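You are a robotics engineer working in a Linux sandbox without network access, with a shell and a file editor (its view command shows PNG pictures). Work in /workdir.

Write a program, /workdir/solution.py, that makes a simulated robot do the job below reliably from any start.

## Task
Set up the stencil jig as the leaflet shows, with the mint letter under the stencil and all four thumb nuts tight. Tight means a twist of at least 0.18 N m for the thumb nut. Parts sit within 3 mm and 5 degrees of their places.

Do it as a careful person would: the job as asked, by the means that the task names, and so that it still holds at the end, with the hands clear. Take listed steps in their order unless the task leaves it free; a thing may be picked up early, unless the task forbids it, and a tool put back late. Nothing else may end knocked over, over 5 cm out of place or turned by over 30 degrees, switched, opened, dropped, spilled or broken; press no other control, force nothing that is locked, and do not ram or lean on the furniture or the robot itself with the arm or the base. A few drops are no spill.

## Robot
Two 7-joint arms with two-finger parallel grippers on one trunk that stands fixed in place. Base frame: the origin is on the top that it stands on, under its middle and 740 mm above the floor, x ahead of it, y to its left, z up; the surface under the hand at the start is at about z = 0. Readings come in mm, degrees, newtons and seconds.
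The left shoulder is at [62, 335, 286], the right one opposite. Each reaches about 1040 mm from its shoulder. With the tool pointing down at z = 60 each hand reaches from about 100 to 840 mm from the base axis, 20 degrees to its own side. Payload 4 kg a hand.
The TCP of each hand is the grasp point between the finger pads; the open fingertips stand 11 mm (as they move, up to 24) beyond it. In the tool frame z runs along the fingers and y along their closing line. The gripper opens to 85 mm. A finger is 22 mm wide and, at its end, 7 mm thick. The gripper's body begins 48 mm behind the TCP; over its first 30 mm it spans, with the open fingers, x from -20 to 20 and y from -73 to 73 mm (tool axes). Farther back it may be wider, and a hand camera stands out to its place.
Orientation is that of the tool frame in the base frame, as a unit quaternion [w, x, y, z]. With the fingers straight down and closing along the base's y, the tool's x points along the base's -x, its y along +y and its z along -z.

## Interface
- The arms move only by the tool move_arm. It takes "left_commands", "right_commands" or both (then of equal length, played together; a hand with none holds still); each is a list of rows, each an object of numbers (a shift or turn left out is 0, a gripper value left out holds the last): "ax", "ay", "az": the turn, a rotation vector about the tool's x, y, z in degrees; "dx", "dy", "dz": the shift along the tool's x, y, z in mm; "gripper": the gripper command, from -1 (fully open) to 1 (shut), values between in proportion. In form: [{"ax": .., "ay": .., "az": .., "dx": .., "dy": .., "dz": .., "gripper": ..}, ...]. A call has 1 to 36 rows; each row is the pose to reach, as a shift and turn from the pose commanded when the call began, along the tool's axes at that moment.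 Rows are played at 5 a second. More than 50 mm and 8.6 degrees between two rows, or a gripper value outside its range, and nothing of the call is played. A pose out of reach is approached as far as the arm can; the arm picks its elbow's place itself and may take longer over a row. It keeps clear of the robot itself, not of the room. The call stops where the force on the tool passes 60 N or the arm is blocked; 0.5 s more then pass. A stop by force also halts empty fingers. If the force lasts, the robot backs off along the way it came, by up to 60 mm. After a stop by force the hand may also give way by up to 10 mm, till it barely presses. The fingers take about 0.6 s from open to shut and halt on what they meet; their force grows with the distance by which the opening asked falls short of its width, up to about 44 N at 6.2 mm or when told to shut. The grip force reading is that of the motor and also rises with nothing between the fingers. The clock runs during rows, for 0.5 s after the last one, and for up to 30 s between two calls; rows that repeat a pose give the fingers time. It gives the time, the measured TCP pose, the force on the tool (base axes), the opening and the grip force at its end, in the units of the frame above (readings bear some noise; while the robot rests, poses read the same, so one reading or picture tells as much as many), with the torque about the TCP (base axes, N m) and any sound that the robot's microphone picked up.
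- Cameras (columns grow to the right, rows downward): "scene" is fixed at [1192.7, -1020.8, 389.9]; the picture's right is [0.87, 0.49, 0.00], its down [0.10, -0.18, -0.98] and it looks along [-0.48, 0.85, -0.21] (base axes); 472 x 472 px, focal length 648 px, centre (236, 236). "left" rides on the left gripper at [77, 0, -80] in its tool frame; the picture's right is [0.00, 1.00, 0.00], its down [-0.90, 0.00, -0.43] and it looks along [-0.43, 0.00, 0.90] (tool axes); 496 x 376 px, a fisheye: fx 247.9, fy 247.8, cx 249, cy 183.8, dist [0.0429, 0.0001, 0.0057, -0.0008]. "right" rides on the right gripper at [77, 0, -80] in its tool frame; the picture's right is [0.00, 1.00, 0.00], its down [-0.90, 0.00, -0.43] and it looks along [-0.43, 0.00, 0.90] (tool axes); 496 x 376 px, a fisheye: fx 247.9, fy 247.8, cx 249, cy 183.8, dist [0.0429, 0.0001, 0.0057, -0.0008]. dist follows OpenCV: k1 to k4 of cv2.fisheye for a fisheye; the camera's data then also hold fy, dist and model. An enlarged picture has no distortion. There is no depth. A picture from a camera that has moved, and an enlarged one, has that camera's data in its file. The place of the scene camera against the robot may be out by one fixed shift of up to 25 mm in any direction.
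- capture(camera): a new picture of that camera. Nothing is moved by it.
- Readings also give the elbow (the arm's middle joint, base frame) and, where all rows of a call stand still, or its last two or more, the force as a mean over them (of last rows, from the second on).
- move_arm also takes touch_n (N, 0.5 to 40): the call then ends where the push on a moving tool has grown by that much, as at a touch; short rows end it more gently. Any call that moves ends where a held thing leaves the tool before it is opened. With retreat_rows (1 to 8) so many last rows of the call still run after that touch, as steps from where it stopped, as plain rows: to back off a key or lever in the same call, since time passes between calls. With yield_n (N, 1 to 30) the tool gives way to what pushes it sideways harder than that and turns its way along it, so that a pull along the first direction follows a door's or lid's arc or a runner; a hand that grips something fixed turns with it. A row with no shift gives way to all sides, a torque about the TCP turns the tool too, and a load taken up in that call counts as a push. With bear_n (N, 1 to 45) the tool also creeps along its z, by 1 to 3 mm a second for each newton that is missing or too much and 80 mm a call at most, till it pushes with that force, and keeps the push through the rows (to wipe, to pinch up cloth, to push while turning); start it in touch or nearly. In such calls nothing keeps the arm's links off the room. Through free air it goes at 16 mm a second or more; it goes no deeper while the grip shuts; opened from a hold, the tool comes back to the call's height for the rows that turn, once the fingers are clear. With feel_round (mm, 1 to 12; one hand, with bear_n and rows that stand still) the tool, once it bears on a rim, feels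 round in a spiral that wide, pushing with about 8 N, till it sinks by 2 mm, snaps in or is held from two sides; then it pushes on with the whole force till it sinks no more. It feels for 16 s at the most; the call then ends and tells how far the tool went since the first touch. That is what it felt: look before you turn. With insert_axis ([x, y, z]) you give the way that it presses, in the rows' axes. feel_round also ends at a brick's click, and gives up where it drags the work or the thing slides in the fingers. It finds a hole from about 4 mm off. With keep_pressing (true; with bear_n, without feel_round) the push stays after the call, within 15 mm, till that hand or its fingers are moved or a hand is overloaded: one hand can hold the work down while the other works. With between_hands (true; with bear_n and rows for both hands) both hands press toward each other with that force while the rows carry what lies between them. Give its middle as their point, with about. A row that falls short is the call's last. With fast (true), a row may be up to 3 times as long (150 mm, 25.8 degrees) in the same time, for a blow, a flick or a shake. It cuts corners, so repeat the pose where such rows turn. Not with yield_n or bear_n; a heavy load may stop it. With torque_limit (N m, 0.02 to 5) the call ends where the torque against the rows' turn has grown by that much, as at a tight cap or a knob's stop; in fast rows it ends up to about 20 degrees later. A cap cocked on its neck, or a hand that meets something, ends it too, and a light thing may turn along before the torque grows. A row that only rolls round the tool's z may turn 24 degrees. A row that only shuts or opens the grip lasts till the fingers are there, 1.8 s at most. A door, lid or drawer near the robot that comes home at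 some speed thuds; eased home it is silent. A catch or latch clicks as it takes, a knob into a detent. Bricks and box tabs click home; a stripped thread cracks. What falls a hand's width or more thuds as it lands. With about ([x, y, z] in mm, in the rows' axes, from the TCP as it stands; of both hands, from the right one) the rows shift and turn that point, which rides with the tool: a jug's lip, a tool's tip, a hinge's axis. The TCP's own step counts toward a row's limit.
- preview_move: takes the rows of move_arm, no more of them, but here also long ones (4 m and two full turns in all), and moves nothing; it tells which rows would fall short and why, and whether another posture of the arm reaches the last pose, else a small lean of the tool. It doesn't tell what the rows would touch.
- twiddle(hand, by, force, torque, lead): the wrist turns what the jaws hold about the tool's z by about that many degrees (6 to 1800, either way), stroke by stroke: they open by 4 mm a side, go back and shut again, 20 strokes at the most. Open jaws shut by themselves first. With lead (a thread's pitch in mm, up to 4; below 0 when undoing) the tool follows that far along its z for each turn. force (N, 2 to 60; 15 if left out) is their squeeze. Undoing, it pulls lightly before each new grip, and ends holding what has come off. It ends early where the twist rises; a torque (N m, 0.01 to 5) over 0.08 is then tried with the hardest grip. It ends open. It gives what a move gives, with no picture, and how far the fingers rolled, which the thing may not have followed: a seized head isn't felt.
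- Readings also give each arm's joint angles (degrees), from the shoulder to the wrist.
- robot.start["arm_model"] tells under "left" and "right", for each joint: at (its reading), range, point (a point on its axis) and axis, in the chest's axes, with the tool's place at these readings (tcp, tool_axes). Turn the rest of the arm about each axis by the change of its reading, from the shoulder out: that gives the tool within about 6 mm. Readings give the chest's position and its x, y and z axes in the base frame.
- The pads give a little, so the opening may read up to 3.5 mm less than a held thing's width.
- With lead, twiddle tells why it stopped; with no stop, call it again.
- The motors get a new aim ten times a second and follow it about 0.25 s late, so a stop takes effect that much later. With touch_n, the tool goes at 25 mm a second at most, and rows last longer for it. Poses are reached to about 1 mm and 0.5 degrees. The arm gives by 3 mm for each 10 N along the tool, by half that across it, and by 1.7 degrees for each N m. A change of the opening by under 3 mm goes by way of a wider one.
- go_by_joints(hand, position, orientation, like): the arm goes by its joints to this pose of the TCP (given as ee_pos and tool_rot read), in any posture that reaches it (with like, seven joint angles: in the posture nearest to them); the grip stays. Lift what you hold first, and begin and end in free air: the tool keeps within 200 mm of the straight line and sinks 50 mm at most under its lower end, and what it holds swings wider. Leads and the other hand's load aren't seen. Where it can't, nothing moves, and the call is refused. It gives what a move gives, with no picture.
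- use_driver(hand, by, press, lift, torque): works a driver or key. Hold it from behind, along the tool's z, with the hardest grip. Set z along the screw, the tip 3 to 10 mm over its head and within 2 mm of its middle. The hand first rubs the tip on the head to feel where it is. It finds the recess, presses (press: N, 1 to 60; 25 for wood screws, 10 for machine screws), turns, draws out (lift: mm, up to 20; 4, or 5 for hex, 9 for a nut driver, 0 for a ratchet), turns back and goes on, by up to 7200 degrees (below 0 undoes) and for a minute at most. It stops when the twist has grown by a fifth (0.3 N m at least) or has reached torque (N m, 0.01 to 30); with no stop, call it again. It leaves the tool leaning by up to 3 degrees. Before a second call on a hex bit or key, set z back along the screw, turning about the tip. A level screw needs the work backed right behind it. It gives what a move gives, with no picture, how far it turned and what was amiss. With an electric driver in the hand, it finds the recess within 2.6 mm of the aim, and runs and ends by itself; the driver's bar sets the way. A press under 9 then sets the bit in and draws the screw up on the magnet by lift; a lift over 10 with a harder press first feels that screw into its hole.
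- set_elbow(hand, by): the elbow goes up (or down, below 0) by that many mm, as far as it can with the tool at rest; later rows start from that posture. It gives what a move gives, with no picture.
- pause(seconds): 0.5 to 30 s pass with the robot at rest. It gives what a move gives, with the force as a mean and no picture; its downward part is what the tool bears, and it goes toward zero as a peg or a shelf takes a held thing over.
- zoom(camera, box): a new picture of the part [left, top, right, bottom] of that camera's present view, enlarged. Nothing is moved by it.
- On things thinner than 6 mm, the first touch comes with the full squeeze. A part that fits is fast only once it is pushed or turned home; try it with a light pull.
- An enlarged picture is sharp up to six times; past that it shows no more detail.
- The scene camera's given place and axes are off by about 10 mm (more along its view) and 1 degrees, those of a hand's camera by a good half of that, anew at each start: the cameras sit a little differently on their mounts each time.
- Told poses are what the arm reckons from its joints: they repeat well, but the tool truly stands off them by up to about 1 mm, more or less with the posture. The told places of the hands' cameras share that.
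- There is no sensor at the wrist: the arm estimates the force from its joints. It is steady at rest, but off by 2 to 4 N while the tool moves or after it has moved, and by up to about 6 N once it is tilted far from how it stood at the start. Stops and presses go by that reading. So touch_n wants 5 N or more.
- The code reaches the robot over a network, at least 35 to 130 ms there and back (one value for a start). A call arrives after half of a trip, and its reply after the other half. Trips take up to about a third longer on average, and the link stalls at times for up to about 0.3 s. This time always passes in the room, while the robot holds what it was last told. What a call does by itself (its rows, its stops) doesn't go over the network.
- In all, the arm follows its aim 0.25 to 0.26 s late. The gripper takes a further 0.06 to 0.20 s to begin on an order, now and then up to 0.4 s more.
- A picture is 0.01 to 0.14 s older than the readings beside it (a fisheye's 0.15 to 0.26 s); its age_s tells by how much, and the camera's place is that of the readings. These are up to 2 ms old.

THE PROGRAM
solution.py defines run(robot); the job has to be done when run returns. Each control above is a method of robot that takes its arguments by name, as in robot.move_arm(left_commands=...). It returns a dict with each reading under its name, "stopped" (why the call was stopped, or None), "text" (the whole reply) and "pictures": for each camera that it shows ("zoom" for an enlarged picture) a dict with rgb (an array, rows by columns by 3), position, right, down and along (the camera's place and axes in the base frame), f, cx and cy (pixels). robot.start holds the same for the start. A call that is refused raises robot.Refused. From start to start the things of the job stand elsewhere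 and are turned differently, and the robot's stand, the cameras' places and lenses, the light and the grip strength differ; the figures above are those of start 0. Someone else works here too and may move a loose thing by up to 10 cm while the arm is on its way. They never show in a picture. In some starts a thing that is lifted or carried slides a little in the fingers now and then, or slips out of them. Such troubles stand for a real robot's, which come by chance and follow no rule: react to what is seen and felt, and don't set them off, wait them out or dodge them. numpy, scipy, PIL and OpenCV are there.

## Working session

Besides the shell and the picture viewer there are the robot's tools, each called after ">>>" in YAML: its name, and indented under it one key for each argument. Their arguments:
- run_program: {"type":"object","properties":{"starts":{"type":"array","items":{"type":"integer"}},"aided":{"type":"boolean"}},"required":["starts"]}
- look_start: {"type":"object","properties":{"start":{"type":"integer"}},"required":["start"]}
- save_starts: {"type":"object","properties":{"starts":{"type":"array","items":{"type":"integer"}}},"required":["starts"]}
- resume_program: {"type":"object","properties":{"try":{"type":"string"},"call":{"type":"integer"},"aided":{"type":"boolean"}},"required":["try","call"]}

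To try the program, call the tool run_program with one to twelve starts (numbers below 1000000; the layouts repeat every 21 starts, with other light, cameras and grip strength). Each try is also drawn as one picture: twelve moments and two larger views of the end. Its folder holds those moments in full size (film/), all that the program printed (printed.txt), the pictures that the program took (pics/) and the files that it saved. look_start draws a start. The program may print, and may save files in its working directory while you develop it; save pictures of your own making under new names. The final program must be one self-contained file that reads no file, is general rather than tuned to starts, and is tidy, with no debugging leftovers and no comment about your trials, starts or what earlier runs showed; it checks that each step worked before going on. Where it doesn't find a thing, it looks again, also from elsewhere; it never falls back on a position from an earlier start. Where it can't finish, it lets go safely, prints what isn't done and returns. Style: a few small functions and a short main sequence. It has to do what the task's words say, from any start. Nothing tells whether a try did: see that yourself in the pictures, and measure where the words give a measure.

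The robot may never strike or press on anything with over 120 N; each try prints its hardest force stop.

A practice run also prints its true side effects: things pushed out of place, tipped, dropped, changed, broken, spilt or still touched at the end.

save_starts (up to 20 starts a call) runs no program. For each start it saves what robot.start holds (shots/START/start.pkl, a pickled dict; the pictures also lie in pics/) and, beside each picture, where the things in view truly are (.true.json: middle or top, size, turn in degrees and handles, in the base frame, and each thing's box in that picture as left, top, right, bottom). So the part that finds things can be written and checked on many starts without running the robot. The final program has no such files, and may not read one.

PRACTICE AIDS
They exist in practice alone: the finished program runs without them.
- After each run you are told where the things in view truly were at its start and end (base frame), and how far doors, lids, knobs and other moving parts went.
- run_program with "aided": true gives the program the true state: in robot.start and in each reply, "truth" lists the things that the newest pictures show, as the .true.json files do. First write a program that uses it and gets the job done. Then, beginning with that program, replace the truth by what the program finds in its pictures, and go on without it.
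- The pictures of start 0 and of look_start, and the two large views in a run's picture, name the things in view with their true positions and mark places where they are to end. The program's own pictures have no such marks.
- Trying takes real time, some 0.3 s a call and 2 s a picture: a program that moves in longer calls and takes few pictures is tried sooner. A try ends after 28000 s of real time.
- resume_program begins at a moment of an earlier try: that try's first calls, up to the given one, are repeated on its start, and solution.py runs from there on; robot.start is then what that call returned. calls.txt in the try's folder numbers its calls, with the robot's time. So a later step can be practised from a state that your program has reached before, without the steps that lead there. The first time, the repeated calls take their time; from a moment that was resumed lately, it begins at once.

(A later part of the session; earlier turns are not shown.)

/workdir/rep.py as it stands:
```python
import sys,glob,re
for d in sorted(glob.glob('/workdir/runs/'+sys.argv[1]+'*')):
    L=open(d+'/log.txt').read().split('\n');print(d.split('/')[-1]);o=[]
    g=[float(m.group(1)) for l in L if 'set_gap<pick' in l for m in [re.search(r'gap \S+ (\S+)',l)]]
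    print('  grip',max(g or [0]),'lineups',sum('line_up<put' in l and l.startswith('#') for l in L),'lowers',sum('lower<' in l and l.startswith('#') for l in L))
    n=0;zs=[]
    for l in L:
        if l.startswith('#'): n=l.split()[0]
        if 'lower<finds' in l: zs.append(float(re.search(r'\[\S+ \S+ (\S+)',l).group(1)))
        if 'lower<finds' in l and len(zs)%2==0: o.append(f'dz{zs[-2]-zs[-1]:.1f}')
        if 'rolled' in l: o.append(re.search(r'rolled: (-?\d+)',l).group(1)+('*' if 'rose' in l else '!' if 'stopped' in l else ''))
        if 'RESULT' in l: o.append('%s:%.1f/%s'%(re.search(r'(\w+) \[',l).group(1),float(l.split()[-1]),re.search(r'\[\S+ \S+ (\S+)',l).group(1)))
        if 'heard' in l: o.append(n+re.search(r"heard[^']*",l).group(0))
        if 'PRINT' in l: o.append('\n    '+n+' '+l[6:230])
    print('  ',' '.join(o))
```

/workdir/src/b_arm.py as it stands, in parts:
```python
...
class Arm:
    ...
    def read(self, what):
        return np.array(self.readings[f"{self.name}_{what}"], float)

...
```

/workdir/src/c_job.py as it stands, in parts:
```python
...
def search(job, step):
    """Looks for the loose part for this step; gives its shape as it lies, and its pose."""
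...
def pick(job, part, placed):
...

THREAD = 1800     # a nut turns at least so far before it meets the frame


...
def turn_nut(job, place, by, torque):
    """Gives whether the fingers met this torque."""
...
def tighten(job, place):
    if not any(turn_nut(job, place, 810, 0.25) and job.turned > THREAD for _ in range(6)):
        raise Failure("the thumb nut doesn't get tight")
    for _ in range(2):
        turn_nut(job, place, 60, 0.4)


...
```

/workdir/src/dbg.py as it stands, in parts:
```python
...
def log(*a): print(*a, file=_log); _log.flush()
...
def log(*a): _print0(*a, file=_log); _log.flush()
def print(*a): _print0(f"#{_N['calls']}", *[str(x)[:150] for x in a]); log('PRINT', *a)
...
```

>>> run_program:
  starts: [118,121,123,111]

```text
start 118: the program ran to its end; ended at 1209 s after 302 calls; force stops 0; side effects: none; picture: runs/023_start118/film.png
truly, at the start (base frame, mm): stencil jig middle [460.0, -30.0, 33.0], turned 90.0 degrees; side rail middle [484.0, 128.0, 9.0], turned 89.0 degrees; end stop middle [575.0, 312.0, 8.0], turned 113.0 degrees; side rail middle [464.0, 221.0, 9.0], turned 90.0 degrees; end stop middle [261.0, 270.0, 8.0], turned 69.0 degrees; small serif letter middle [542.0, -414.0, 9.0], turned 80.0 degrees; stencil frame middle [450.0, -258.0, 7.0], turned 90.0 degrees; thumb nut middle [648.0, -214.0, 10.0], turned 52.0 degrees; thumb nut middle [647.0, -53.0, 10.0], turned 117.0 degrees; thumb nut middle [649.0, 0.0, 10.0], turned 76.0 degrees; thumb nut middle [660.0, 197.0, 10.0], turned 87.0 degrees; leaflet middle [188.0, -12.0, 133.0], turned 83.0 degrees
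truly, at the end (base frame, mm): stencil jig middle [459.0, -30.0, 33.0], turned 90.0 degrees; side rail middle [460.0, -91.0, 35.0], turned 90.0 degrees; end stop middle [532.0, -30.0, 34.0], turned 89.0 degrees; side rail middle [461.0, 30.0, 35.0], turned 90.0 degrees; small serif letter middle [460.0, -30.0, 35.0], turned 90.0 degrees; stencil frame middle [460.0, -30.0, 50.0], turned 90.0 degrees; thumb nut middle [539.0, -92.0, 66.0], turned 15.0 degrees; thumb nut middle [379.0, -91.0, 66.0], turned 83.0 degrees; thumb nut middle [540.0, 30.0, 66.0], turned 45.0 degrees; thumb nut middle [380.0, 31.0, 66.0], turned 61.0 degrees
#56 Setback: the end stop is no longer where it was.

start 121: the program ran to its end; ended at 1164 s after 288 calls; force stops 0; side effects: none; picture: runs/023_start121/film.png
truly, at the start (base frame, mm): stencil jig middle [460.0, -130.0, 33.0], turned 90.0 degrees; side rail middle [440.0, 42.0, 9.0], turned 90.0 degrees; end stop middle [528.0, 212.0, 8.0], turned 61.0 degrees; side rail middle [464.0, 113.0, 9.0], turned 92.0 degrees; end stop middle [341.0, 207.0, 8.0], turned 75.0 degrees; small serif letter middle [428.0, -502.0, 9.0], turned 70.0 degrees; stencil frame middle [476.0, -345.0, 7.0], turned 92.0 degrees; thumb nut middle [624.0, -315.0, 10.0], turned 128.0 degrees; thumb nut middle [619.0, -212.0, 10.0], turned 77.0 degrees; thumb nut middle [655.0, -37.0, 10.0], turned 73.0 degrees; thumb nut middle [649.0, 72.0, 10.0], turned 112.0 degrees; leaflet middle [191.0, -13.0, 133.0], turned 88.0 degrees
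truly, at the end (base frame, mm): stencil jig middle [460.0, -131.0, 33.0], turned 90.0 degrees; side rail middle [460.0, -192.0, 35.0], turned 90.0 degrees; side rail middle [461.0, -69.0, 35.0], turned 90.0 degrees; small serif letter middle [460.0, -131.0, 35.0], turned 89.0 degrees; stencil frame middle [460.0, -131.0, 50.0], turned 90.0 degrees; thumb nut middle [539.0, -192.0, 66.0], turned 95.0 degrees; thumb nut middle [379.0, -191.0, 66.0], turned 39.0 degrees; thumb nut middle [540.0, -70.0, 66.0], turned 35.0 degrees; thumb nut middle [380.0, -69.0, 66.0], turned 77.0 degrees

start 123: the program ran to its end; ended at 1166 s after 293 calls; force stops 0; side effects: none; picture: runs/023_start123/film.png
truly, at the start (base frame, mm): stencil jig middle [460.0, 70.0, 33.0], turned 90.0 degrees; side rail middle [463.0, 249.0, 9.0], turned 96.0 degrees; end stop middle [526.0, 404.0, 8.0], turned 53.0 degrees; side rail middle [448.0, 326.0, 9.0], turned 87.0 degrees; end stop middle [272.0, 289.0, 8.0], turned 72.0 degrees; small serif letter middle [351.0, -319.0, 9.0], turned 81.0 degrees; stencil frame middle [466.0, -145.0, 7.0], turned 92.0 degrees; thumb nut middle [605.0, -138.0, 10.0], turned 118.0 degrees; thumb nut middle [649.0, 63.0, 10.0], turned 119.0 degrees; thumb nut middle [657.0, 128.0, 10.0], turned 82.0 degrees; thumb nut middle [644.0, 267.0, 10.0], turned 118.0 degrees; leaflet middle [202.0, -6.0, 133.0], turned 93.0 degrees
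truly, at the end (base frame, mm): stencil jig middle [459.0, 70.0, 33.0], turned 90.0 degrees; side rail middle [459.0, 9.0, 35.0], turned 90.0 degrees; end stop middle [532.0, 71.0, 34.0], turned 90.0 degrees; side rail middle [460.0, 131.0, 35.0], turned 90.0 degrees; small serif letter middle [459.0, 70.0, 35.0], turned 90.0 degrees; stencil frame middle [459.0, 70.0, 50.0], turned 90.0 degrees; thumb nut middle [539.0, 9.0, 66.0], turned 74.0 degrees; thumb nut middle [379.0, 9.0, 66.0], turned 72.0 degrees; thumb nut middle [539.0, 131.0, 66.0], turned 34.0 degrees; thumb nut middle [379.0, 131.0, 66.0], turned 73.0 degrees

start 111: the program ran to its end; ended at 1227 s after 321 calls; force stops 0; side effects: none; picture: runs/023_start111/film.png
truly, at the start (base frame, mm): stencil jig middle [460.0, -130.0, 33.0], turned 90.0 degrees; side rail middle [426.0, 40.0, 9.0], turned 101.0 degrees; end stop middle [457.0, 244.0, 8.0], turned 74.0 degrees; side rail middle [443.0, 122.0, 9.0], turned 87.0 degrees; end stop middle [348.0, 239.0, 8.0], turned 103.0 degrees; small serif letter middle [476.0, -543.0, 9.0], turned 79.0 degrees; stencil frame middle [391.0, -352.0, 7.0], turned 93.0 degrees; thumb nut middle [652.0, -351.0, 10.0], turned 90.0 degrees; thumb nut middle [580.0, -336.0, 10.0], turned 73.0 degrees; thumb nut middle [635.0, -25.0, 10.0], turned 111.0 degrees; thumb nut middle [578.0, 99.0, 10.0], turned 112.0 degrees; leaflet middle [206.0, -28.0, 133.0], turned 87.0 degrees
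truly, at the end (base frame, mm): stencil jig middle [460.0, -130.0, 33.0], turned 90.0 degrees; side rail middle [460.0, -190.0, 35.0], turned 91.0 degrees; side rail middle [460.0, -69.0, 35.0], turned 90.0 degrees; end stop middle [532.0, -129.0, 34.0], turned 90.0 degrees; small serif letter middle [460.0, -129.0, 35.0], turned 90.0 degrees; stencil frame middle [459.0, -130.0, 50.0], turned 91.0 degrees; thumb nut middle [540.0, -190.0, 66.0], turned 63.0 degrees; thumb nut middle [380.0, -191.0, 66.0], turned 44.0 degrees; thumb nut middle [539.0, -68.0, 66.0], turned 75.0 degrees; thumb nut middle [379.0, -69.0, 66.0], turned 84.0 degrees
#103 Setback: the right arm was stopped in row 8 (right hand): the held thing left the tool; the commanded pose is now the measured one.
#157 Setback: the stencil frame is no longer where it was.
```

```bash
cd /workdir; python3 rep.py 023; ls runs/023_start111 | grep -v pk$; ls runs/023_start111/film
```

```text
023_start111
  grip 22.1 lineups 15 lowers 14
   stop:0.8/0.61 stop:0.4/0.52 letter:0.7/-1 
    #103 Setback: the right arm was stopped in row 8 (right hand): the held thing left the tool; the commanded pose is now the measured one. 
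    #112 EXAMINE side rail [462 16 76] -> ('[0 0]', '[422.85 41.24 16.62 -5.74 -0.03 13.68]') rail:1.0/0.26 rail:0.9/0.58 
    #156 Setback: the stencil frame is no longer where it was. 
    #164 EXAMINE stencil frame [317 -350 12] -> ('[0 0]', '[316.79 -349.42 12.69 0.36 -0.08 2.44]') frame:0.9/-0 dz2.2 810 810 563* 60 60 nut:0.5/-0.01 dz2.0 810 810 546* 60 60 nut:0.6/1.68 dz2.2 810 810 543* 60 60 nut:0.3/0.19 dz2.1 810 810 561* 60 60 nut:0.4/0.59
023_start118
  grip 21.3 lineups 15 lowers 14
   stop:0.9/-0.82 
    #55 Setback: the end stop is no longer where it was. 
    #63 EXAMINE end stop [241 312 28] -> ('[0 0]', '[211.85 328.55 15.95 5.36 2.56 82.28]') stop:0.8/-0.85 letter:0.4/-0.92 rail:0.7/-1.16 rail:0.5/-1.03 frame:1.8/-0.43 dz2.3 810 810 543* 60 60 nut:0.9/0.09 dz2.1 810 810 555* 60 60 nut:0.1/-0.18 dz2.4 810 810 549* 60 60 nut:1.1/0.41 dz2.1 810 810 639* 60 60 nut:0.2/0.29
023_start121
  grip 30.5 lineups 15 lowers 14
   stop:0.3/-0.02 stop:0.1/-0.39 letter:0.8/-0.97 rail:0.6/-0.35 rail:0.6/-0.68 frame:0.7/-0.48 dz2.3 810 810 563* 60 11* nut:0.3/-0.02 dz2.1 810 810 546* 60 60 nut:0.4/0.7 dz1.8 810 810 543* 60 60 nut:0.2/0.02 dz1.8 810 810 561* 1* 2* nut:0.2/0.4
023_start123
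  grip 41.1 lineups 17 lowers 14
   stop:0.7/-0.59 stop:0.6/-0.21 letter:0.3/-1.14 rail:0.8/0.13 rail:0.4/0.14 frame:1.0/-0.38 dz2.6 810 810 549* 1* 21* nut:0.2/-0.22 dz2.2 810 810 546* 19* 1* nut:0.2/0.49 dz2.1 810 810 542* 10* 1* nut:0.1/-0.08 dz2.2 810 810 556* 12* 1* nut:0.2/0.34
calls.txt
film
film.png
log.txt
pics
printed.txt
solution.py
00_0s.png
01_28s.png
02_63s.png
03_86s.png
04_131s.png
05_167s.png
06_239s.png
07_299s.png
08_563s.png
09_777s.png
10_1145s.png
11_1227s.png
```

View /workdir/runs/023_start111/film.png

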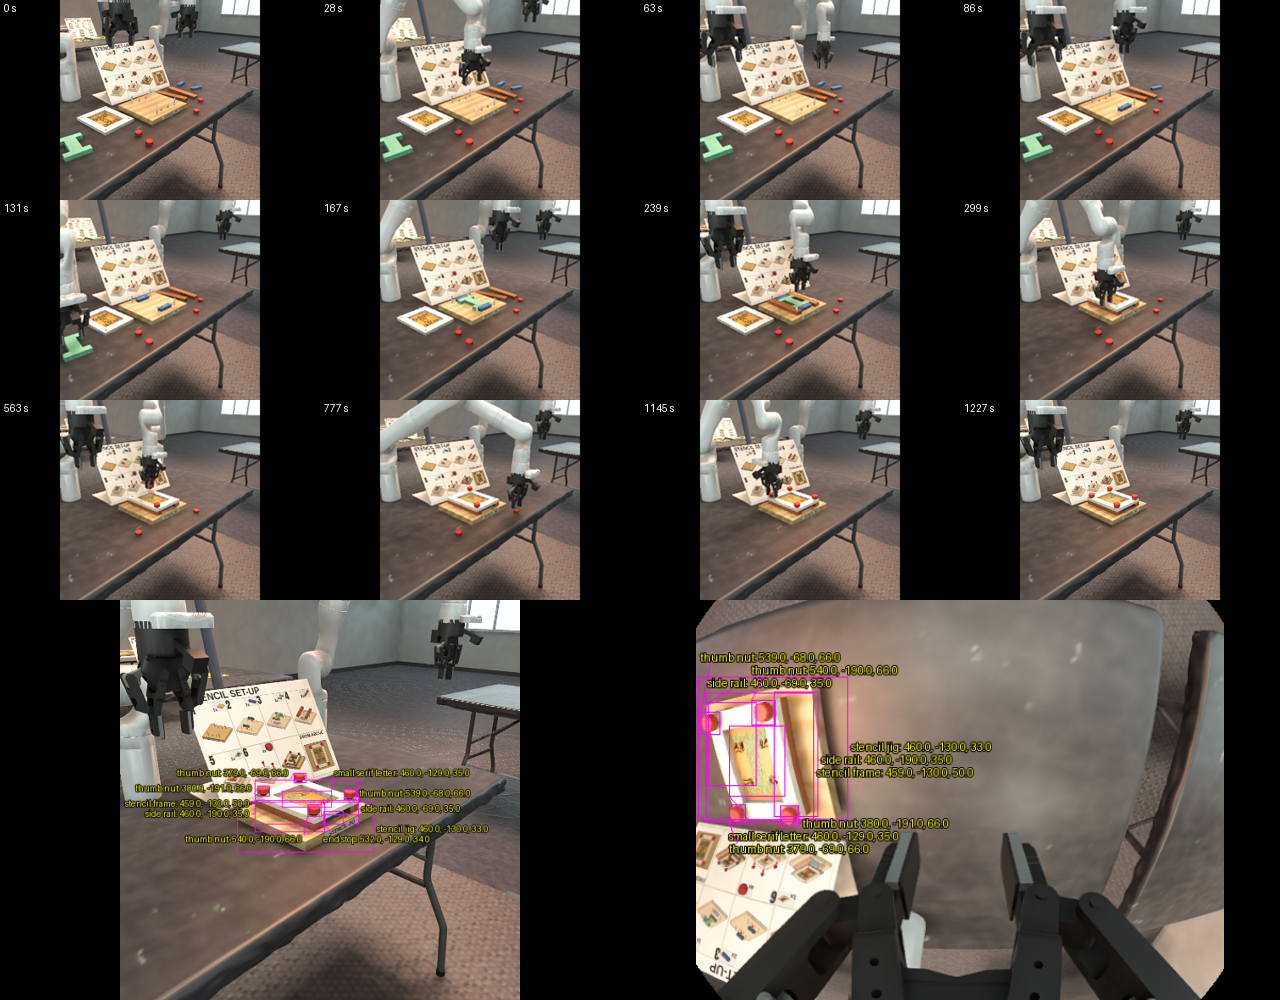

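```bash
cd /workdir; grep -h "rolled" runs/023_start118/log.txt | cut -c1-420 | sed -n '1,5p;16,20p'; echo; grep -h "rolled" runs/023_start123/log.txt | cut -c1-420 | sed -n '1,5p'
```

```text
#191 t355.4 r turn_nut<<genexpr> [539.1 -91.7 87.9 0.4 0.9 -90.1] F [0.6 -0.8 -0.1] T [0.09 0.03 0.09] gap 41.6 0.0 {'by': 810, 'torque': 0.25, 'lead': 1.0} ['fingers rolled: 810.0', 'strokes: 6']
#193 t419.0 r turn_nut<<genexpr> [539 -91.4 82.9 0.6 0.5 -90.2] F [1.2 -0.3 0.5] T [-0.03 0.06 0.02] gap 41.2 0.1 {'by': 810, 'torque': 0.25, 'lead': 1.0} ['fingers rolled: 810.0', 'strokes: 6']
#195 t475.4 r turn_nut<<genexpr> [539.2 -91.5 84 0.8 0.5 -22.2] F [0.1 0.9 -0.6] T [-0.07 -0.08 0.05] gap 41.6 0.0 {'by': 810, 'torque': 0.25, 'lead': 1.0} ['fingers rolled: 543.0', 'strokes: 6', 'stopped: the twist at the wrist rose to the torque asked for']
#197 t483.6 r turn_nut<tighten [539.1 -91.5 85.3 0.5 0.2 -60.3] F [-0.6 -0.8 0.5] T [0.11 -0.19 0.08] gap 42.2 0.0 {'by': 60, 'torque': 0.4, 'lead': 1.0} ['fingers rolled: 60.0', 'strokes: 1']
#199 t493.3 r turn_nut<tighten [538.7 -90.9 86.1 0.3 -0 -59.5] F [0.5 0.5 0.8] T [-0.24 -0.04 0.05] gap 41.6 0.1 {'by': 60, 'torque': 0.4, 'lead': 1.0} ['fingers rolled: 60.0', 'strokes: 1']
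#289 t1038.6 r turn_nut<<genexpr> [379.1 -89.9 87.2 -0.2 1 -91] F [-0.2 0.2 0.2] T [-0.07 -0.11 0.06] gap 41.9 0.0 {'by': 810, 'torque': 0.25, 'lead': 1.0} ['fingers rolled: 810.0', 'strokes: 6']
#291 t1102.6 r turn_nut<<genexpr> [378.8 -89.6 83.8 0.2 1 -90.3] F [0.2 0.4 -0.3] T [-0.1 -0.03 0.13] gap 41.9 0.1 {'by': 810, 'torque': 0.25, 'lead': 1.0} ['fingers rolled: 810.0', 'strokes: 6']
#293 t1181.2 r turn_nut<<genexpr> [378.3 -90.7 82.8 0.6 0.4 -112.8] F [-0.1 -0.1 -0.7] T [-0.03 -0.19 0.22] gap 42.2 0.2 {'by': 810, 'torque': 0.25, 'lead': 1.0} ['fingers rolled: 639.0', 'strokes: 9', 'stopped: the twist at the wrist rose to the torque asked for']
#295 t1191.8 r turn_nut<tighten [378 -90.1 86 0.7 0.1 -60] F [-0.7 0.2 -1] T [-0.04 -0.17 0] gap 41.9 0.1 {'by': 60, 'torque': 0.4, 'lead': 1.0} ['fingers rolled: 60.0', 'strokes: 1']
#297 t1200.9 r turn_nut<tighten [378.2 -90.1 86.2 0.1 0.2 -59.7] F [1.1 -0.4 -0.1] T [0.22 -0.01 0.01] gap 41.9 0.0 {'by': 60, 'torque': 0.4, 'lead': 1.0} ['fingers rolled: 60.0', 'strokes: 1']

#186 t317.9 r turn_nut<<genexpr> [539.4 8.6 87.1 1.1 0.4 -89.8] F [0.2 0.2 -0.6] T [0.14 0.06 -0.01] gap 41.7 0.1 {'by': 810, 'torque': 0.25, 'lead': 1.0} ['fingers rolled: 810.0', 'strokes: 6']
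#188 t381.5 r turn_nut<<genexpr> [540.4 9.3 83.5 0.1 -0.1 -89.8] F [0 0.8 0.7] T [-0.04 0.15 -0.08] gap 41.7 0.2 {'by': 810, 'torque': 0.25, 'lead': 1.0} ['fingers rolled: 810.0', 'strokes: 6']
#190 t438.2 r turn_nut<<genexpr> [540.1 9.4 85.8 0.2 -0.8 39.5] F [1.6 -0.4 1] T [0.28 0.32 0.14] gap 42.1 0.0 {'by': 810, 'torque': 0.25, 'lead': 1.0} ['fingers rolled: 549.0', 'strokes: 6', 'stopped: the twist at the wrist rose to the torque asked for']
#192 t452.1 r turn_nut<tighten [539.9 9.3 85.8 -0.1 -0.5 -17.4] F [0.5 0.2 -0.7] T [0.12 0.23 0.01] gap 42.5 0.1 {'by': 60, 'torque': 0.4, 'lead': 1.0} ['fingers rolled: 1.0', 'strokes: 2', 'stopped: the twist at the wrist rose to the torque asked for']
#194 t466.2 r turn_nut<tighten [540.1 9.7 86.2 0.1 -0.1 -30.9] F [0.5 0 1] T [0.17 0.48 -0.09] gap 42.5 0.1 {'by': 60, 'torque': 0.4, 'lead': 1.0} ['fingers rolled: 21.0', 'strokes: 2', 'stopped: the twist at the wrist rose to the torque asked for']
```

```bash
cd /workdir; for d in runs/*; do if [ -f $d/log.txt ]; then echo -n "$(basename $d): "; grep 'set_gap<pick' $d/log.txt | sed -E 's/^#[0-9]+ t[0-9.]+ (.) .*gap [0-9.]+ ([0-9.]+).*/\1 \2/' | sort -k1,1 -k2,2nr | awk '!s[$1]++{printf "%s %s  ",$1,$2}'; echo; fi; done | awk -F'_' '!s[$2]++' | column -c 200 | head -50
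```

```text
bash: column: command not found
```

```bash
cd /workdir; python3 - <<'E'
import glob,re,collections
G=collections.defaultdict(dict)
for f in glob.glob('runs/*/log.txt'):
    s=int(re.search(r'start(\d+)',f).group(1))
    for l in open(f):
        m=re.match(r'#\d+ t\S+ (.) set_gap<pick.*gap \S+ (\S+)',l)
        if m: G[s][m.group(1)]=max(G[s].get(m.group(1),0),float(m.group(2)))
print(sorted((s,max(v.values())) for s,v in G.items()))
E
```

```text
[(2, 33.0), (3, 39.5), (6, 28.1), (7, 42.1), (8, 25.0), (10, 34.2), (11, 33.4), (12, 25.3), (13, 24.1), (15, 30.2), (16, 31.2), (18, 44.3), (19, 29.4), (20, 32.2), (111, 22.1), (118, 21.3), (121, 30.5), (123, 41.1)]
```

```bash
cd /workdir; python3 - <<'E'
s=open('src/c_job.py').read()
old='''    if not any(turn_nut(job, place, 810, 0.25) and job.turned > THREAD for _ in range(6)):
'''
new='''    if not any(turn_nut(job, place, 810, twist) and job.turned > THREAD for twist in TWISTS):
'''
assert old in s
s=s.replace(old,new)
old='''THREAD = 1800     # a nut turns at least so far before it meets the frame
'''
new=old+'''TWISTS = (0.25, 0.25, 0.25, 0.22, 0.2, 0.19)    # N m; a weak grip slips before the first of these
'''
s=s.replace(old,new)
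open('src/c_job.py','w').write(s)
E
cat src/a_vision.py src/b_arm.py src/c_job.py src/dbg.py > solution.py
```

```text
(no output)
```

>>> run_program:
  starts: [105,106,107,109,112,114,116,119,120,124,125,108]

```text
start 105: the program ran to its end; ended at 1158 s after 288 calls; force stops 0; side effects: none; picture: runs/024_start105/film.png
truly, at the start (base frame, mm): stencil jig middle [460.0, 70.0, 33.0], turned 90.0 degrees; side rail middle [459.0, 253.0, 9.0], turned 97.0 degrees; end stop middle [575.0, 438.0, 8.0], turned 95.0 degrees; side rail middle [440.0, 327.0, 9.0], turned 87.0 degrees; end stop middle [259.0, 350.0, 8.0], turned 119.0 degrees; small serif letter middle [486.0, -316.0, 9.0], turned 110.0 degrees; stencil frame middle [422.0, -158.0, 7.0], turned 92.0 degrees; thumb nut middle [662.0, -54.0, 10.0], turned 104.0 degrees; thumb nut middle [604.0, -102.0, 10.0], turned 75.0 degrees; thumb nut middle [614.0, 222.0, 10.0], turned 98.0 degrees; thumb nut middle [589.0, 282.0, 10.0], turned 74.0 degrees; leaflet middle [180.0, 0.0, 133.0], turned 96.0 degrees
truly, at the end (base frame, mm): stencil jig middle [460.0, 70.0, 33.0], turned 90.0 degrees; side rail middle [460.0, 9.0, 35.0], turned 90.0 degrees; side rail middle [461.0, 130.0, 35.0], turned 90.0 degrees; small serif letter middle [460.0, 70.0, 35.0], turned 90.0 degrees; stencil frame middle [460.0, 70.0, 50.0], turned 90.0 degrees; thumb nut middle [380.0, 9.0, 66.0], turned 73.0 degrees; thumb nut middle [540.0, 9.0, 66.0], turned 42.0 degrees; thumb nut middle [540.0, 131.0, 66.0], turned 64.0 degrees; thumb nut middle [380.0, 131.0, 66.0], turned 35.0 degrees

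start 106: the program ran to its end; ended at 1283 s after 311 calls; force stops 0; side effects: none; picture: runs/024_start106/film.png
truly, at the start (base frame, mm): stencil jig middle [460.0, 70.0, 33.0], turned 90.0 degrees; side rail middle [422.0, 244.0, 9.0], turned 82.0 degrees; end stop middle [528.0, 450.0, 8.0], turned 105.0 degrees; side rail middle [452.0, 330.0, 9.0], turned 85.0 degrees; end stop middle [295.0, 381.0, 8.0], turned 73.0 degrees; small serif letter middle [438.0, -351.0, 9.0], turned 96.0 degrees; stencil frame middle [473.0, -157.0, 7.0], turned 89.0 degrees; thumb nut middle [621.0, -18.0, 10.0], turned 76.0 degrees; thumb nut middle [605.0, -106.0, 10.0], turned 113.0 degrees; thumb nut middle [654.0, 211.0, 10.0], turned 94.0 degrees; thumb nut middle [613.0, 142.0, 10.0], turned 74.0 degrees; leaflet middle [182.0, -16.0, 133.0], turned 95.0 degrees
truly, at the end (base frame, mm): stencil jig middle [461.0, 70.0, 33.0], turned 90.0 degrees; side rail middle [460.0, 9.0, 35.0], turned 90.0 degrees; end stop middle [533.0, 69.0, 34.0], turned 90.0 degrees; side rail middle [460.0, 130.0, 35.0], turned 90.0 degrees; small serif letter middle [461.0, 69.0, 35.0], turned 90.0 degrees; stencil frame middle [461.0, 69.0, 50.0], turned 90.0 degrees; thumb nut middle [380.0, 9.0, 66.0], turned 34.0 degrees; thumb nut middle [540.0, 8.0, 66.0], turned 78.0 degrees; thumb nut middle [381.0, 131.0, 66.0], turned -178.0 degrees; thumb nut middle [541.0, 130.0, 66.0], turned 36.0 degrees
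#104 Setback: the side rail is no longer where it was.

start 107: the program ran to its end; ended at 1178 s after 284 calls; force stops 0; side effects: none; picture: runs/024_start107/film.png
truly, at the start (base frame, mm): stencil jig middle [460.0, -30.0, 33.0], turned 90.0 degrees; side rail middle [482.0, 153.0, 9.0], turned 97.0 degrees; end stop middle [322.0, 334.0, 8.0], turned 69.0 degrees; side rail middle [455.0, 225.0, 9.0], turned 85.0 degrees; end stop middle [410.0, 324.0, 8.0], turned 76.0 degrees; small serif letter middle [508.0, -410.0, 9.0], turned 90.0 degrees; stencil frame middle [462.0, -253.0, 7.0], turned 90.0 degrees; thumb nut middle [601.0, -267.0, 10.0], turned 104.0 degrees; thumb nut middle [603.0, -29.0, 10.0], turned 84.0 degrees; thumb nut middle [641.0, 116.0, 10.0], turned 76.0 degrees; thumb nut middle [625.0, 220.0, 10.0], turned 125.0 degrees; leaflet middle [204.0, -14.0, 133.0], turned 87.0 degrees
truly, at the end (base frame, mm): stencil jig middle [461.0, -31.0, 33.0], turned 90.0 degrees; side rail middle [461.0, -92.0, 35.0], turned 90.0 degrees; side rail middle [461.0, 30.0, 35.0], turned 90.0 degrees; end stop middle [533.0, -31.0, 34.0], turned 90.0 degrees; small serif letter middle [460.0, -31.0, 35.0], turned 90.0 degrees; stencil frame middle [460.0, -31.0, 50.0], turned 90.0 degrees; thumb nut middle [540.0, -92.0, 66.0], turned 51.0 degrees; thumb nut middle [380.0, -92.0, 66.0], turned 33.0 degrees; thumb nut middle [541.0, 30.0, 66.0], turned 35.0 degrees; thumb nut middle [381.0, 30.0, 66.0], turned 75.0 degrees

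start 109: the program ran to its end; ended at 1240 s after 323 calls; force stops 0; side effects: none; picture: runs/024_start109/film.png
truly, at the start (base frame, mm): stencil jig middle [460.0, 70.0, 33.0], turned 90.0 degrees; side rail middle [464.0, 252.0, 9.0], turned 92.0 degrees; end stop middle [564.0, 343.0, 8.0], turned 61.0 degrees; side rail middle [338.0, 316.0, 9.0], turned 97.0 degrees; end stop middle [496.0, 395.0, 8.0], turned 83.0 degrees; small serif letter middle [448.0, -330.0, 9.0], turned 94.0 degrees; stencil frame middle [476.0, -154.0, 7.0], turned 88.0 degrees; thumb nut middle [619.0, -141.0, 10.0], turned 58.0 degrees; thumb nut middle [611.0, -56.0, 10.0], turned 78.0 degrees; thumb nut middle [647.0, 173.0, 10.0], turned 86.0 degrees; thumb nut middle [612.0, 245.0, 10.0], turned 95.0 degrees; leaflet middle [197.0, -9.0, 133.0], turned 81.0 degrees
truly, at the end (base frame, mm): stencil jig middle [460.0, 70.0, 33.0], turned 90.0 degrees; side rail middle [461.0, 9.0, 35.0], turned 90.0 degrees; end stop middle [532.0, 70.0, 34.0], turned 90.0 degrees; side rail middle [460.0, 131.0, 35.0], turned 90.0 degrees; small serif letter middle [461.0, 70.0, 35.0], turned 90.0 degrees; stencil frame middle [460.0, 70.0, 50.0], turned 90.0 degrees; thumb nut middle [540.0, 9.0, 66.0], turned 14.0 degrees; thumb nut middle [380.0, 9.0, 66.0], turned 34.0 degrees; thumb nut middle [540.0, 131.0, 66.0], turned 43.0 degrees; thumb nut middle [380.0, 131.0, 66.0], turned 60.0 degrees
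#116 Setback: the side rail is no longer where it was.
#154 Setback: the right arm was stopped in row 7 (right hand): the held thing left the tool; the commanded pose is now the measured one.

start 112: the program ran to its end; ended at 1162 s after 288 calls; force stops 0; side effects: none; picture: runs/024_start112/film.png
truly, at the start (base frame, mm): stencil jig middle [460.0, -30.0, 33.0], turned 90.0 degrees; side rail middle [431.0, 135.0, 9.0], turned 91.0 degrees; end stop middle [444.0, 359.0, 8.0], turned 100.0 degrees; side rail middle [466.0, 212.0, 9.0], turned 76.0 degrees; end stop middle [287.0, 305.0, 8.0], turned 79.0 degrees; small serif letter middle [432.0, -421.0, 9.0], turned 99.0 degrees; stencil frame middle [453.0, -252.0, 7.0], turned 88.0 degrees; thumb nut middle [601.0, -265.0, 10.0], turned 84.0 degrees; thumb nut middle [608.0, -67.0, 10.0], turned 103.0 degrees; thumb nut middle [642.0, 5.0, 10.0], turned 118.0 degrees; thumb nut middle [584.0, 126.0, 10.0], turned 67.0 degrees; leaflet middle [208.0, 20.0, 133.0], turned 89.0 degrees
truly, at the end (base frame, mm): stencil jig middle [459.0, -30.0, 33.0], turned 90.0 degrees; side rail middle [459.0, -91.0, 35.0], turned 90.0 degrees; end stop middle [531.0, -30.0, 34.0], turned 90.0 degrees; side rail middle [459.0, 30.0, 35.0], turned 90.0 degrees; small serif letter middle [459.0, -30.0, 35.0], turned 90.0 degrees; stencil frame middle [459.0, -30.0, 50.0], turned 90.0 degrees; thumb nut middle [539.0, -91.0, 66.0], turned 48.0 degrees; thumb nut middle [379.0, -92.0, 66.0], turned 64.0 degrees; thumb nut middle [538.0, 31.0, 66.0], turned 81.0 degrees; thumb nut middle [378.0, 30.0, 66.0], turned 33.0 degrees

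start 114: the program ran to its end; ended at 1156 s after 279 calls; force stops 0; side effects: none; picture: runs/024_start114/film.png
truly, at the start (base frame, mm): stencil jig middle [460.0, 70.0, 33.0], turned 90.0 degrees; side rail middle [471.0, 240.0, 9.0], turned 94.0 degrees; end stop middle [460.0, 411.0, 8.0], turned 113.0 degrees; side rail middle [341.0, 304.0, 9.0], turned 89.0 degrees; end stop middle [263.0, 372.0, 8.0], turned 58.0 degrees; small serif letter middle [434.0, -299.0, 9.0], turned 82.0 degrees; stencil frame middle [445.0, -151.0, 7.0], turned 91.0 degrees; thumb nut middle [588.0, -172.0, 10.0], turned 95.0 degrees; thumb nut middle [619.0, -101.0, 10.0], turned 76.0 degrees; thumb nut middle [660.0, 172.0, 10.0], turned 91.0 degrees; thumb nut middle [625.0, 283.0, 10.0], turned 119.0 degrees; leaflet middle [209.0, -46.0, 133.0], turned 87.0 degrees
truly, at the end (base frame, mm): stencil jig middle [460.0, 69.0, 33.0], turned 90.0 degrees; side rail middle [460.0, 8.0, 35.0], turned 90.0 degrees; end stop middle [532.0, 70.0, 34.0], turned 90.0 degrees; side rail middle [460.0, 130.0, 35.0], turned 90.0 degrees; small serif letter middle [460.0, 70.0, 35.0], turned 90.0 degrees; stencil frame middle [460.0, 69.0, 50.0], turned 90.0 degrees; thumb nut middle [540.0, 9.0, 66.0], turned 60.0 degrees; thumb nut middle [380.0, 8.0, 66.0], turned 37.0 degrees; thumb nut middle [540.0, 131.0, 66.0], turned 50.0 degrees; thumb nut middle [380.0, 130.0, 66.0], turned 84.0 degrees

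start 116: the program ran to its end; ended at 1221 s after 336 calls; force stops 0; side effects: none; picture: runs/024_start116/film.png
truly, at the start (base frame, mm): stencil jig middle [460.0, -30.0, 33.0], turned 90.0 degrees; side rail middle [438.0, 136.0, 9.0], turned 85.0 degrees; end stop middle [476.0, 321.0, 8.0], turned 108.0 degrees; side rail middle [455.0, 223.0, 9.0], turned 89.0 degrees; end stop middle [328.0, 298.0, 8.0], turned 92.0 degrees; small serif letter middle [493.0, -422.0, 9.0], turned 81.0 degrees; stencil frame middle [433.0, -256.0, 7.0], turned 84.0 degrees; thumb nut middle [653.0, -260.0, 10.0], turned 85.0 degrees; thumb nut middle [585.0, -236.0, 10.0], turned 83.0 degrees; thumb nut middle [657.0, 53.0, 10.0], turned 108.0 degrees; thumb nut middle [597.0, 158.0, 10.0], turned 70.0 degrees; leaflet middle [213.0, 5.0, 133.0], turned 90.0 degrees
truly, at the end (base frame, mm): stencil jig middle [458.0, -30.0, 33.0], turned 90.0 degrees; side rail middle [457.0, -91.0, 35.0], turned 90.0 degrees; end stop middle [530.0, -30.0, 34.0], turned 91.0 degrees; side rail middle [457.0, 31.0, 35.0], turned 90.0 degrees; small serif letter middle [458.0, -30.0, 35.0], turned 90.0 degrees; stencil frame middle [458.0, -31.0, 50.0], turned 91.0 degrees; thumb nut middle [538.0, -91.0, 66.0], turned 45.0 degrees; thumb nut middle [378.0, -92.0, 66.0], turned 39.0 degrees; thumb nut middle [377.0, 30.0, 66.0], turned 68.0 degrees; thumb nut middle [537.0, 31.0, 66.0], turned 30.0 degrees
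#35 Setback: the end stop is no longer where it was.
#221 Setback: the thumb nut is no longer where it was.

start 119: the program ran to its end; ended at 1172 s after 310 calls; force stops 0; side effects: none; picture: runs/024_start119/film.png
truly, at the start (base frame, mm): stencil jig middle [460.0, -30.0, 33.0], turned 90.0 degrees; side rail middle [464.0, 148.0, 9.0], turned 99.0 degrees; end stop middle [430.0, 348.0, 8.0], turned 93.0 degrees; side rail middle [413.0, 225.0, 9.0], turned 83.0 degrees; end stop middle [379.0, 332.0, 8.0], turned 96.0 degrees; small serif letter middle [466.0, -408.0, 9.0], turned 90.0 degrees; stencil frame middle [444.0, -250.0, 7.0], turned 89.0 degrees; thumb nut middle [601.0, -281.0, 10.0], turned 94.0 degrees; thumb nut middle [621.0, -126.0, 10.0], turned 81.0 degrees; thumb nut middle [619.0, 76.0, 10.0], turned 95.0 degrees; thumb nut middle [561.0, 228.0, 10.0], turned 67.0 degrees; leaflet middle [191.0, 58.0, 133.0], turned 88.0 degrees
truly, at the end (base frame, mm): stencil jig middle [460.0, -30.0, 33.0], turned 90.0 degrees; side rail middle [459.0, -91.0, 35.0], turned 90.0 degrees; end stop middle [532.0, -30.0, 34.0], turned 90.0 degrees; side rail middle [459.0, 31.0, 35.0], turned 90.0 degrees; small serif letter middle [460.0, -30.0, 35.0], turned 90.0 degrees; stencil frame middle [460.0, -30.0, 50.0], turned 90.0 degrees; thumb nut middle [540.0, -91.0, 66.0], turned 64.0 degrees; thumb nut middle [380.0, 31.0, 66.0], turned 53.0 degrees; thumb nut middle [380.0, -91.0, 66.0], turned 64.0 degrees; thumb nut middle [540.0, 31.0, 66.0], turned 34.0 degrees
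#200 Setback: the thumb nut is no longer where it was.

start 120: the program ran to its end; ended at 1177 s after 304 calls; force stops 0; side effects: none; picture: runs/024_start120/film.png
truly, at the start (base frame, mm): stencil jig middle [460.0, -30.0, 33.0], turned 90.0 degrees; side rail middle [459.0, 133.0, 9.0], turned 97.0 degrees; end stop middle [471.0, 351.0, 8.0], turned 93.0 degrees; side rail middle [415.0, 219.0, 9.0], turned 100.0 degrees; end stop middle [334.0, 310.0, 8.0], turned 87.0 degrees; small serif letter middle [455.0, -419.0, 9.0], turned 80.0 degrees; stencil frame middle [436.0, -247.0, 7.0], turned 88.0 degrees; thumb nut middle [635.0, -256.0, 10.0], turned 86.0 degrees; thumb nut middle [616.0, -103.0, 10.0], turned 62.0 degrees; thumb nut middle [657.0, 88.0, 10.0], turned 89.0 degrees; thumb nut middle [608.0, 197.0, 10.0], turned 91.0 degrees; leaflet middle [185.0, 28.0, 133.0], turned 96.0 degrees
truly, at the end (base frame, mm): stencil jig middle [459.0, -30.0, 33.0], turned 90.0 degrees; side rail middle [460.0, -92.0, 35.0], turned 91.0 degrees; end stop middle [532.0, -30.0, 34.0], turned 90.0 degrees; side rail middle [459.0, 31.0, 35.0], turned 90.0 degrees; small serif letter middle [461.0, -30.0, 35.0], turned 90.0 degrees; stencil frame middle [460.0, -30.0, 50.0], turned 90.0 degrees; thumb nut middle [540.0, -91.0, 66.0], turned 47.0 degrees; thumb nut middle [380.0, -92.0, 66.0], turned 28.0 degrees; thumb nut middle [539.0, 31.0, 66.0], turned 32.0 degrees; thumb nut middle [379.0, 30.0, 66.0], turned 54.0 degrees

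start 124: the program ran to its end; ended at 1150 s after 283 calls; force stops 0; side effects: none; picture: runs/024_start124/film.png
truly, at the start (base frame, mm): stencil jig middle [460.0, 70.0, 33.0], turned 90.0 degrees; side rail middle [464.0, 232.0, 9.0], turned 87.0 degrees; end stop middle [499.0, 436.0, 8.0], turned 53.0 degrees; side rail middle [533.0, 331.0, 9.0], turned 93.0 degrees; end stop middle [362.0, 386.0, 8.0], turned 127.0 degrees; small serif letter middle [426.0, -333.0, 9.0], turned 118.0 degrees; stencil frame middle [466.0, -155.0, 7.0], turned 96.0 degrees; thumb nut middle [646.0, -141.0, 10.0], turned 53.0 degrees; thumb nut middle [649.0, 54.0, 10.0], turned 109.0 degrees; thumb nut middle [648.0, 213.0, 10.0], turned 106.0 degrees; thumb nut middle [626.0, 264.0, 10.0], turned 96.0 degrees; leaflet middle [181.0, 35.0, 133.0], turned 83.0 degrees
truly, at the end (base frame, mm): stencil jig middle [459.0, 70.0, 33.0], turned 90.0 degrees; side rail middle [458.0, 9.0, 35.0], turned 90.0 degrees; side rail middle [460.0, 130.0, 35.0], turned 90.0 degrees; end stop middle [531.0, 70.0, 34.0], turned 90.0 degrees; small serif letter middle [459.0, 70.0, 35.0], turned 90.0 degrees; stencil frame middle [460.0, 70.0, 50.0], turned 90.0 degrees; thumb nut middle [539.0, 9.0, 66.0], turned 10.0 degrees; thumb nut middle [379.0, 9.0, 66.0], turned 72.0 degrees; thumb nut middle [539.0, 131.0, 66.0], turned 63.0 degrees; thumb nut middle [379.0, 131.0, 66.0], turned 55.0 degrees

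start 125: the program ran to its end; ended at 1225 s after 328 calls; force stops 0; side effects: none; picture: runs/024_start125/film.png
truly, at the start (base frame, mm): stencil jig middle [460.0, 70.0, 33.0], turned 90.0 degrees; side rail middle [452.0, 243.0, 9.0], turned 90.0 degrees; end stop middle [444.0, 447.0, 8.0], turned 84.0 degrees; side rail middle [384.0, 316.0, 9.0], turned 85.0 degrees; end stop middle [391.0, 399.0, 8.0], turned 110.0 degrees; small serif letter middle [459.0, -343.0, 9.0], turned 65.0 degrees; stencil frame middle [445.0, -149.0, 7.0], turned 86.0 degrees; thumb nut middle [585.0, -179.0, 10.0], turned 87.0 degrees; thumb nut middle [646.0, -6.0, 10.0], turned 105.0 degrees; thumb nut middle [652.0, 198.0, 10.0], turned 53.0 degrees; thumb nut middle [600.0, 287.0, 10.0], turned 114.0 degrees; leaflet middle [210.0, -40.0, 133.0], turned 96.0 degrees
truly, at the end (base frame, mm): stencil jig middle [459.0, 68.0, 33.0], turned 90.0 degrees; side rail middle [459.0, 6.0, 35.0], turned 90.0 degrees; side rail middle [459.0, 129.0, 35.0], turned 90.0 degrees; small serif letter middle [460.0, 68.0, 35.0], turned 90.0 degrees; stencil frame middle [459.0, 67.0, 50.0], turned 90.0 degrees; thumb nut middle [539.0, 7.0, 66.0], turned 56.0 degrees; thumb nut middle [379.0, 7.0, 66.0], turned -90.0 degrees; thumb nut middle [539.0, 129.0, 66.0], turned 8.0 degrees; thumb nut middle [379.0, 129.0, 66.0], turned 80.0 degrees
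#72 Setback: the letter is no longer where it was.

start 108: the program ran to its end; ended at 1163 s after 294 calls; force stops 0; side effects: none; picture: runs/024_start108/film.png
truly, at the start (base frame, mm): stencil jig middle [460.0, -30.0, 33.0], turned 90.0 degrees; side rail middle [391.0, 133.0, 9.0], turned 86.0 degrees; end stop middle [550.0, 333.0, 8.0], turned 68.0 degrees; side rail middle [471.0, 213.0, 9.0], turned 81.0 degrees; end stop middle [405.0, 342.0, 8.0], turned 78.0 degrees; small serif letter middle [349.0, -428.0, 9.0], turned 126.0 degrees; stencil frame middle [444.0, -254.0, 7.0], turned 89.0 degrees; thumb nut middle [572.0, -260.0, 10.0], turned 83.0 degrees; thumb nut middle [638.0, -182.0, 10.0], turned 102.0 degrees; thumb nut middle [625.0, 21.0, 10.0], turned 99.0 degrees; thumb nut middle [617.0, 124.0, 10.0], turned 83.0 degrees; leaflet middle [174.0, 58.0, 133.0], turned 92.0 degrees
truly, at the end (base frame, mm): stencil jig middle [460.0, -31.0, 33.0], turned 90.0 degrees; side rail middle [460.0, -93.0, 35.0], turned 91.0 degrees; end stop middle [532.0, -30.0, 34.0], turned 90.0 degrees; side rail middle [460.0, 29.0, 35.0], turned 90.0 degrees; small serif letter middle [459.0, -31.0, 35.0], turned 90.0 degrees; stencil frame middle [459.0, -31.0, 50.0], turned 90.0 degrees; thumb nut middle [540.0, -91.0, 66.0], turned 39.0 degrees; thumb nut middle [380.0, -93.0, 66.0], turned 57.0 degrees; thumb nut middle [539.0, 31.0, 66.0], turned 58.0 degrees; thumb nut middle [379.0, 29.0, 66.0], turned 37.0 degrees
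```

```bash
cd /workdir; python3 rep.py 024
```

```text
024_start105
  grip 44.5 lineups 15 lowers 14
   stop:1.0/-1.77 stop:0.1/-1.25 letter:0.6/-1.06 rail:0.5/-1.77 rail:0.9/-1.01 frame:0.4/-0.36 dz2.1 810 810 549* 2* 1* nut:0.6/0.24 dz1.9 810 810 552* 1* 1* nut:0.2/-0.03 dz2.1 810 810 542* 2* 1* nut:0.1/-0.72 dz2.2 810 810 565* 1* 1* nut:0.3/0.54
024_start106
  grip 26.2 lineups 16 lowers 14
   stop:1.0/-1.11 stop:0.5/-0.79 letter:0.5/-1.07 
    #103 Setback: the side rail is no longer where it was. 
    #111 EXAMINE side rail [383 66 68] -> None 
    #115 EXAMINE side rail [350 254 38] -> ('[0 0]', '[341.99 257 18.24 -0.28 0.23 -7.74]') rail:0.4/-0.35 rail:1.1/-0.36 frame:0.9/-0.22 dz2.0 810 810 548* 21* 60 nut:0.3/0.37 dz1.5 810 810 790* 60 1* nut:0.3/1.04 dz2.3 810 810 542* 60 60 nut:0.6/0.49 dz2.0 810 810 558* 60 60 nut:0.1/0.42
024_start107
  grip 42.1 lineups 13 lowers 14
   stop:0.7/-0.86 stop:0.5/-0.89 letter:0.4/-0.7 rail:1.2/-0.5 rail:0.6/-0.77 frame:0.7/-0.39 dz1.9 810 810 543* 8* 22* nut:0.3/-0.03 dz2.2 810 810 556* 2* 20* nut:0.1/0.12 dz2.1 810 810 542* 2* 1* nut:0.4/0.07 dz2.1 810 810 553* 29* 1* nut:0.2/-0.01
024_start108
  grip 44.7 lineups 17 lowers 14
   stop:0.6/-0.07 stop:0.6/-0 letter:0.4/-0.92 rail:1.0/0.07 rail:1.1/-0.42 frame:0.2/-0.02 dz2.1 810 810 543* 17* 31* nut:0.5/0.26 dz2.2 810 810 530* 17* 1* nut:0.4/0.77 dz2.3 810 810 542* 60 17* nut:0.5/0.23 dz2.4 810 810 553* 11* 15* nut:0.2/0.18
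024_start109
  grip 43.1 lineups 17 lowers 14
   stop:0.2/-0.48 stop:0.6/-0.57 letter:0.4/-0.36 rail:0.7/-0.69 
    #115 Setback: the side rail is no longer where it was. 
    #123 EXAMINE side rail [321 261 37] -> ('[0 0]', '[306.77 262.17 18.23 0.12 -0.12 -0.43]') rail:0.7/-0.67 
    #154 Setback: the right arm was stopped in row 7 (right hand): the held thing left the tool; the commanded pose is now the measured one. 
    #163 EXAMINE stencil frame [478 -158 13] -> ('[0 0]', '[476.45 -157.77 12.86 0.11 0.03 -0.75]') frame:0.8/0.42 dz2.3 810 810 555* 1* 1* nut:0.4/0.63 dz2.5 810 810 546* 33* 15* nut:0.1/0.56 dz2.1 810 810 542* 31* 1* nut:0.1/-0.31 dz2.0 810 810 559* 2* 7* nut:0.3/0.57
024_start112
  grip 25.6 lineups 15 lowers 14
   stop:0.6/0.29 stop:0.4/-0.05 letter:0.5/-0.76 rail:0.7/0.54 rail:0.6/0.58 frame:0.4/-0.29 dz2.2 810 810 543* 22* 60 nut:0.6/0.79 dz2.1 810 810 556* 60 1* nut:0.2/0.79 dz2.3 810 810 552* 60 60 nut:0.4/0.4 dz2.4 810 810 553* 60 60 nut:0.3/0.66
024_start114
  grip 27.3 lineups 12 lowers 14
   stop:0.4/-0.97 stop:0.6/-0.66 letter:0.5/-0.93 rail:0.6/0.25 rail:0.7/-0.92 frame:1.2/-0.12 dz2.4 810 810 555* 10* 60 nut:1.2/0.59 dz2.4 810 810 546* 11* 60 nut:0.4/0.78 dz2.1 810 810 542* 11* 60 nut:1.0/0.38 dz2.2 810 810 558* 60 2* nut:0.1/0.34
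024_start116
  grip 34.2 lineups 23 lowers 14
   
    #34 Setback: the end stop is no longer where it was. 
    #42 EXAMINE end stop [526 298 17] -> ('[0 0]', '[525.04 298.77 16.78 2.65 -1.09 -74.66]') stop:0.7/0.56 stop:0.4/0.56 letter:0.6/-0.81 rail:1.1/0.3 rail:0.8/0.45 frame:1.0/-0.23 dz2.3 810 810 543* 21* 2* nut:0.2/0.41 
    #220 Setback: the thumb nut is no longer where it was. 
    #229 EXAMINE thumb nut [654 50 35] -> ('[0 0]', '[658.91 52.81 22.51 0 0 0]') dz2.1 810 810 556* 60 60 nut:0.5/1.83 dz2.0 810 810 542* 8* 1* nut:0.4/0.87 dz2.4 810 810 553* 1* 2* nut:0.0/0.85
024_start119
  grip 20.5 lineups 18 lowers 14
   stop:0.7/0.25 stop:0.4/-0.09 letter:0.7/-0.82 rail:1.1/0.18 rail:0.8/0.14 frame:0.9/-0.2 dz2.3 810 810 575* 60 60 nut:0.4/0.14 
    #199 Setback: the thumb nut is no longer where it was. 
    #209 EXAMINE thumb nut [618 -118 35] -> ('[0 0]', '[619.53 -124.87 19.09 0 0 0]') dz2.3 810 810 539* 60 60 nut:0.2/0.56 dz2.3 810 810 542* 60 60 nut:0.4/0.43 dz2.4 810 810 571* 60 60 nut:0.2/0.48
024_start120
  grip 32.2 lineups 18 lowers 16
   stop:0.9/-0.6 stop:0.7/-0.41 letter:1.2/-0.57 rail:0.5/0.08 rail:0.2/-0.4 frame:0.9/0.01 dz2.1 810 810 543* 60 60 nut:0.5/0.34 dz2.4 810 810 556* 1* 60 nut:0.4/0.89 dz0.1 dz2.4 810 810 541* 2* 60 nut:0.3/0.69 dz2.2 810 810 553* 11* 15* nut:0.3/-0.13
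024_start124
  grip 40.5 lineups 13 lowers 14
   stop:0.5/-1.16 stop:0.3/-0.85 letter:0.4/-2.08 rail:1.4/-0.62 rail:0.7/-1.03 frame:0.8/-1.01 dz2.2 810 810 555* 1* 1* nut:0.7/-0.5 dz2.1 810 810 552* 7* 1* nut:0.3/-0.22 dz2.4 810 810 542* 10* 1* nut:0.0/-0.55 dz1.9 810 810 556* 1* 1* nut:0.4/-0.28
024_start125
  grip 27.4 lineups 18 lowers 20
   stop:0.5/-0.25 stop:0.7/-0.63 
    #71 Setback: the letter is no longer where it was. 
    #79 EXAMINE letter [460 -341 21] -> ('[0 0]', '[458.02 -342.32 18.28 -0.36 -0.47 -24.82]') letter:0.5/-1.23 rail:0.5/-0.07 rail:0.4/-0 frame:0.8/-0.64 dz2.1 810 810 560* 60 60 nut:0.8/-0.19 dz2.1 810 810 546* 21* 60 nut:0.2/0.31 dz2.1 810 810 542* 60 10* nut:0.5/0.43 dz0.0 dz0.2 dz-0.1 dz1.2 810 810 709* 60 17* nut:0.2/0.28
```

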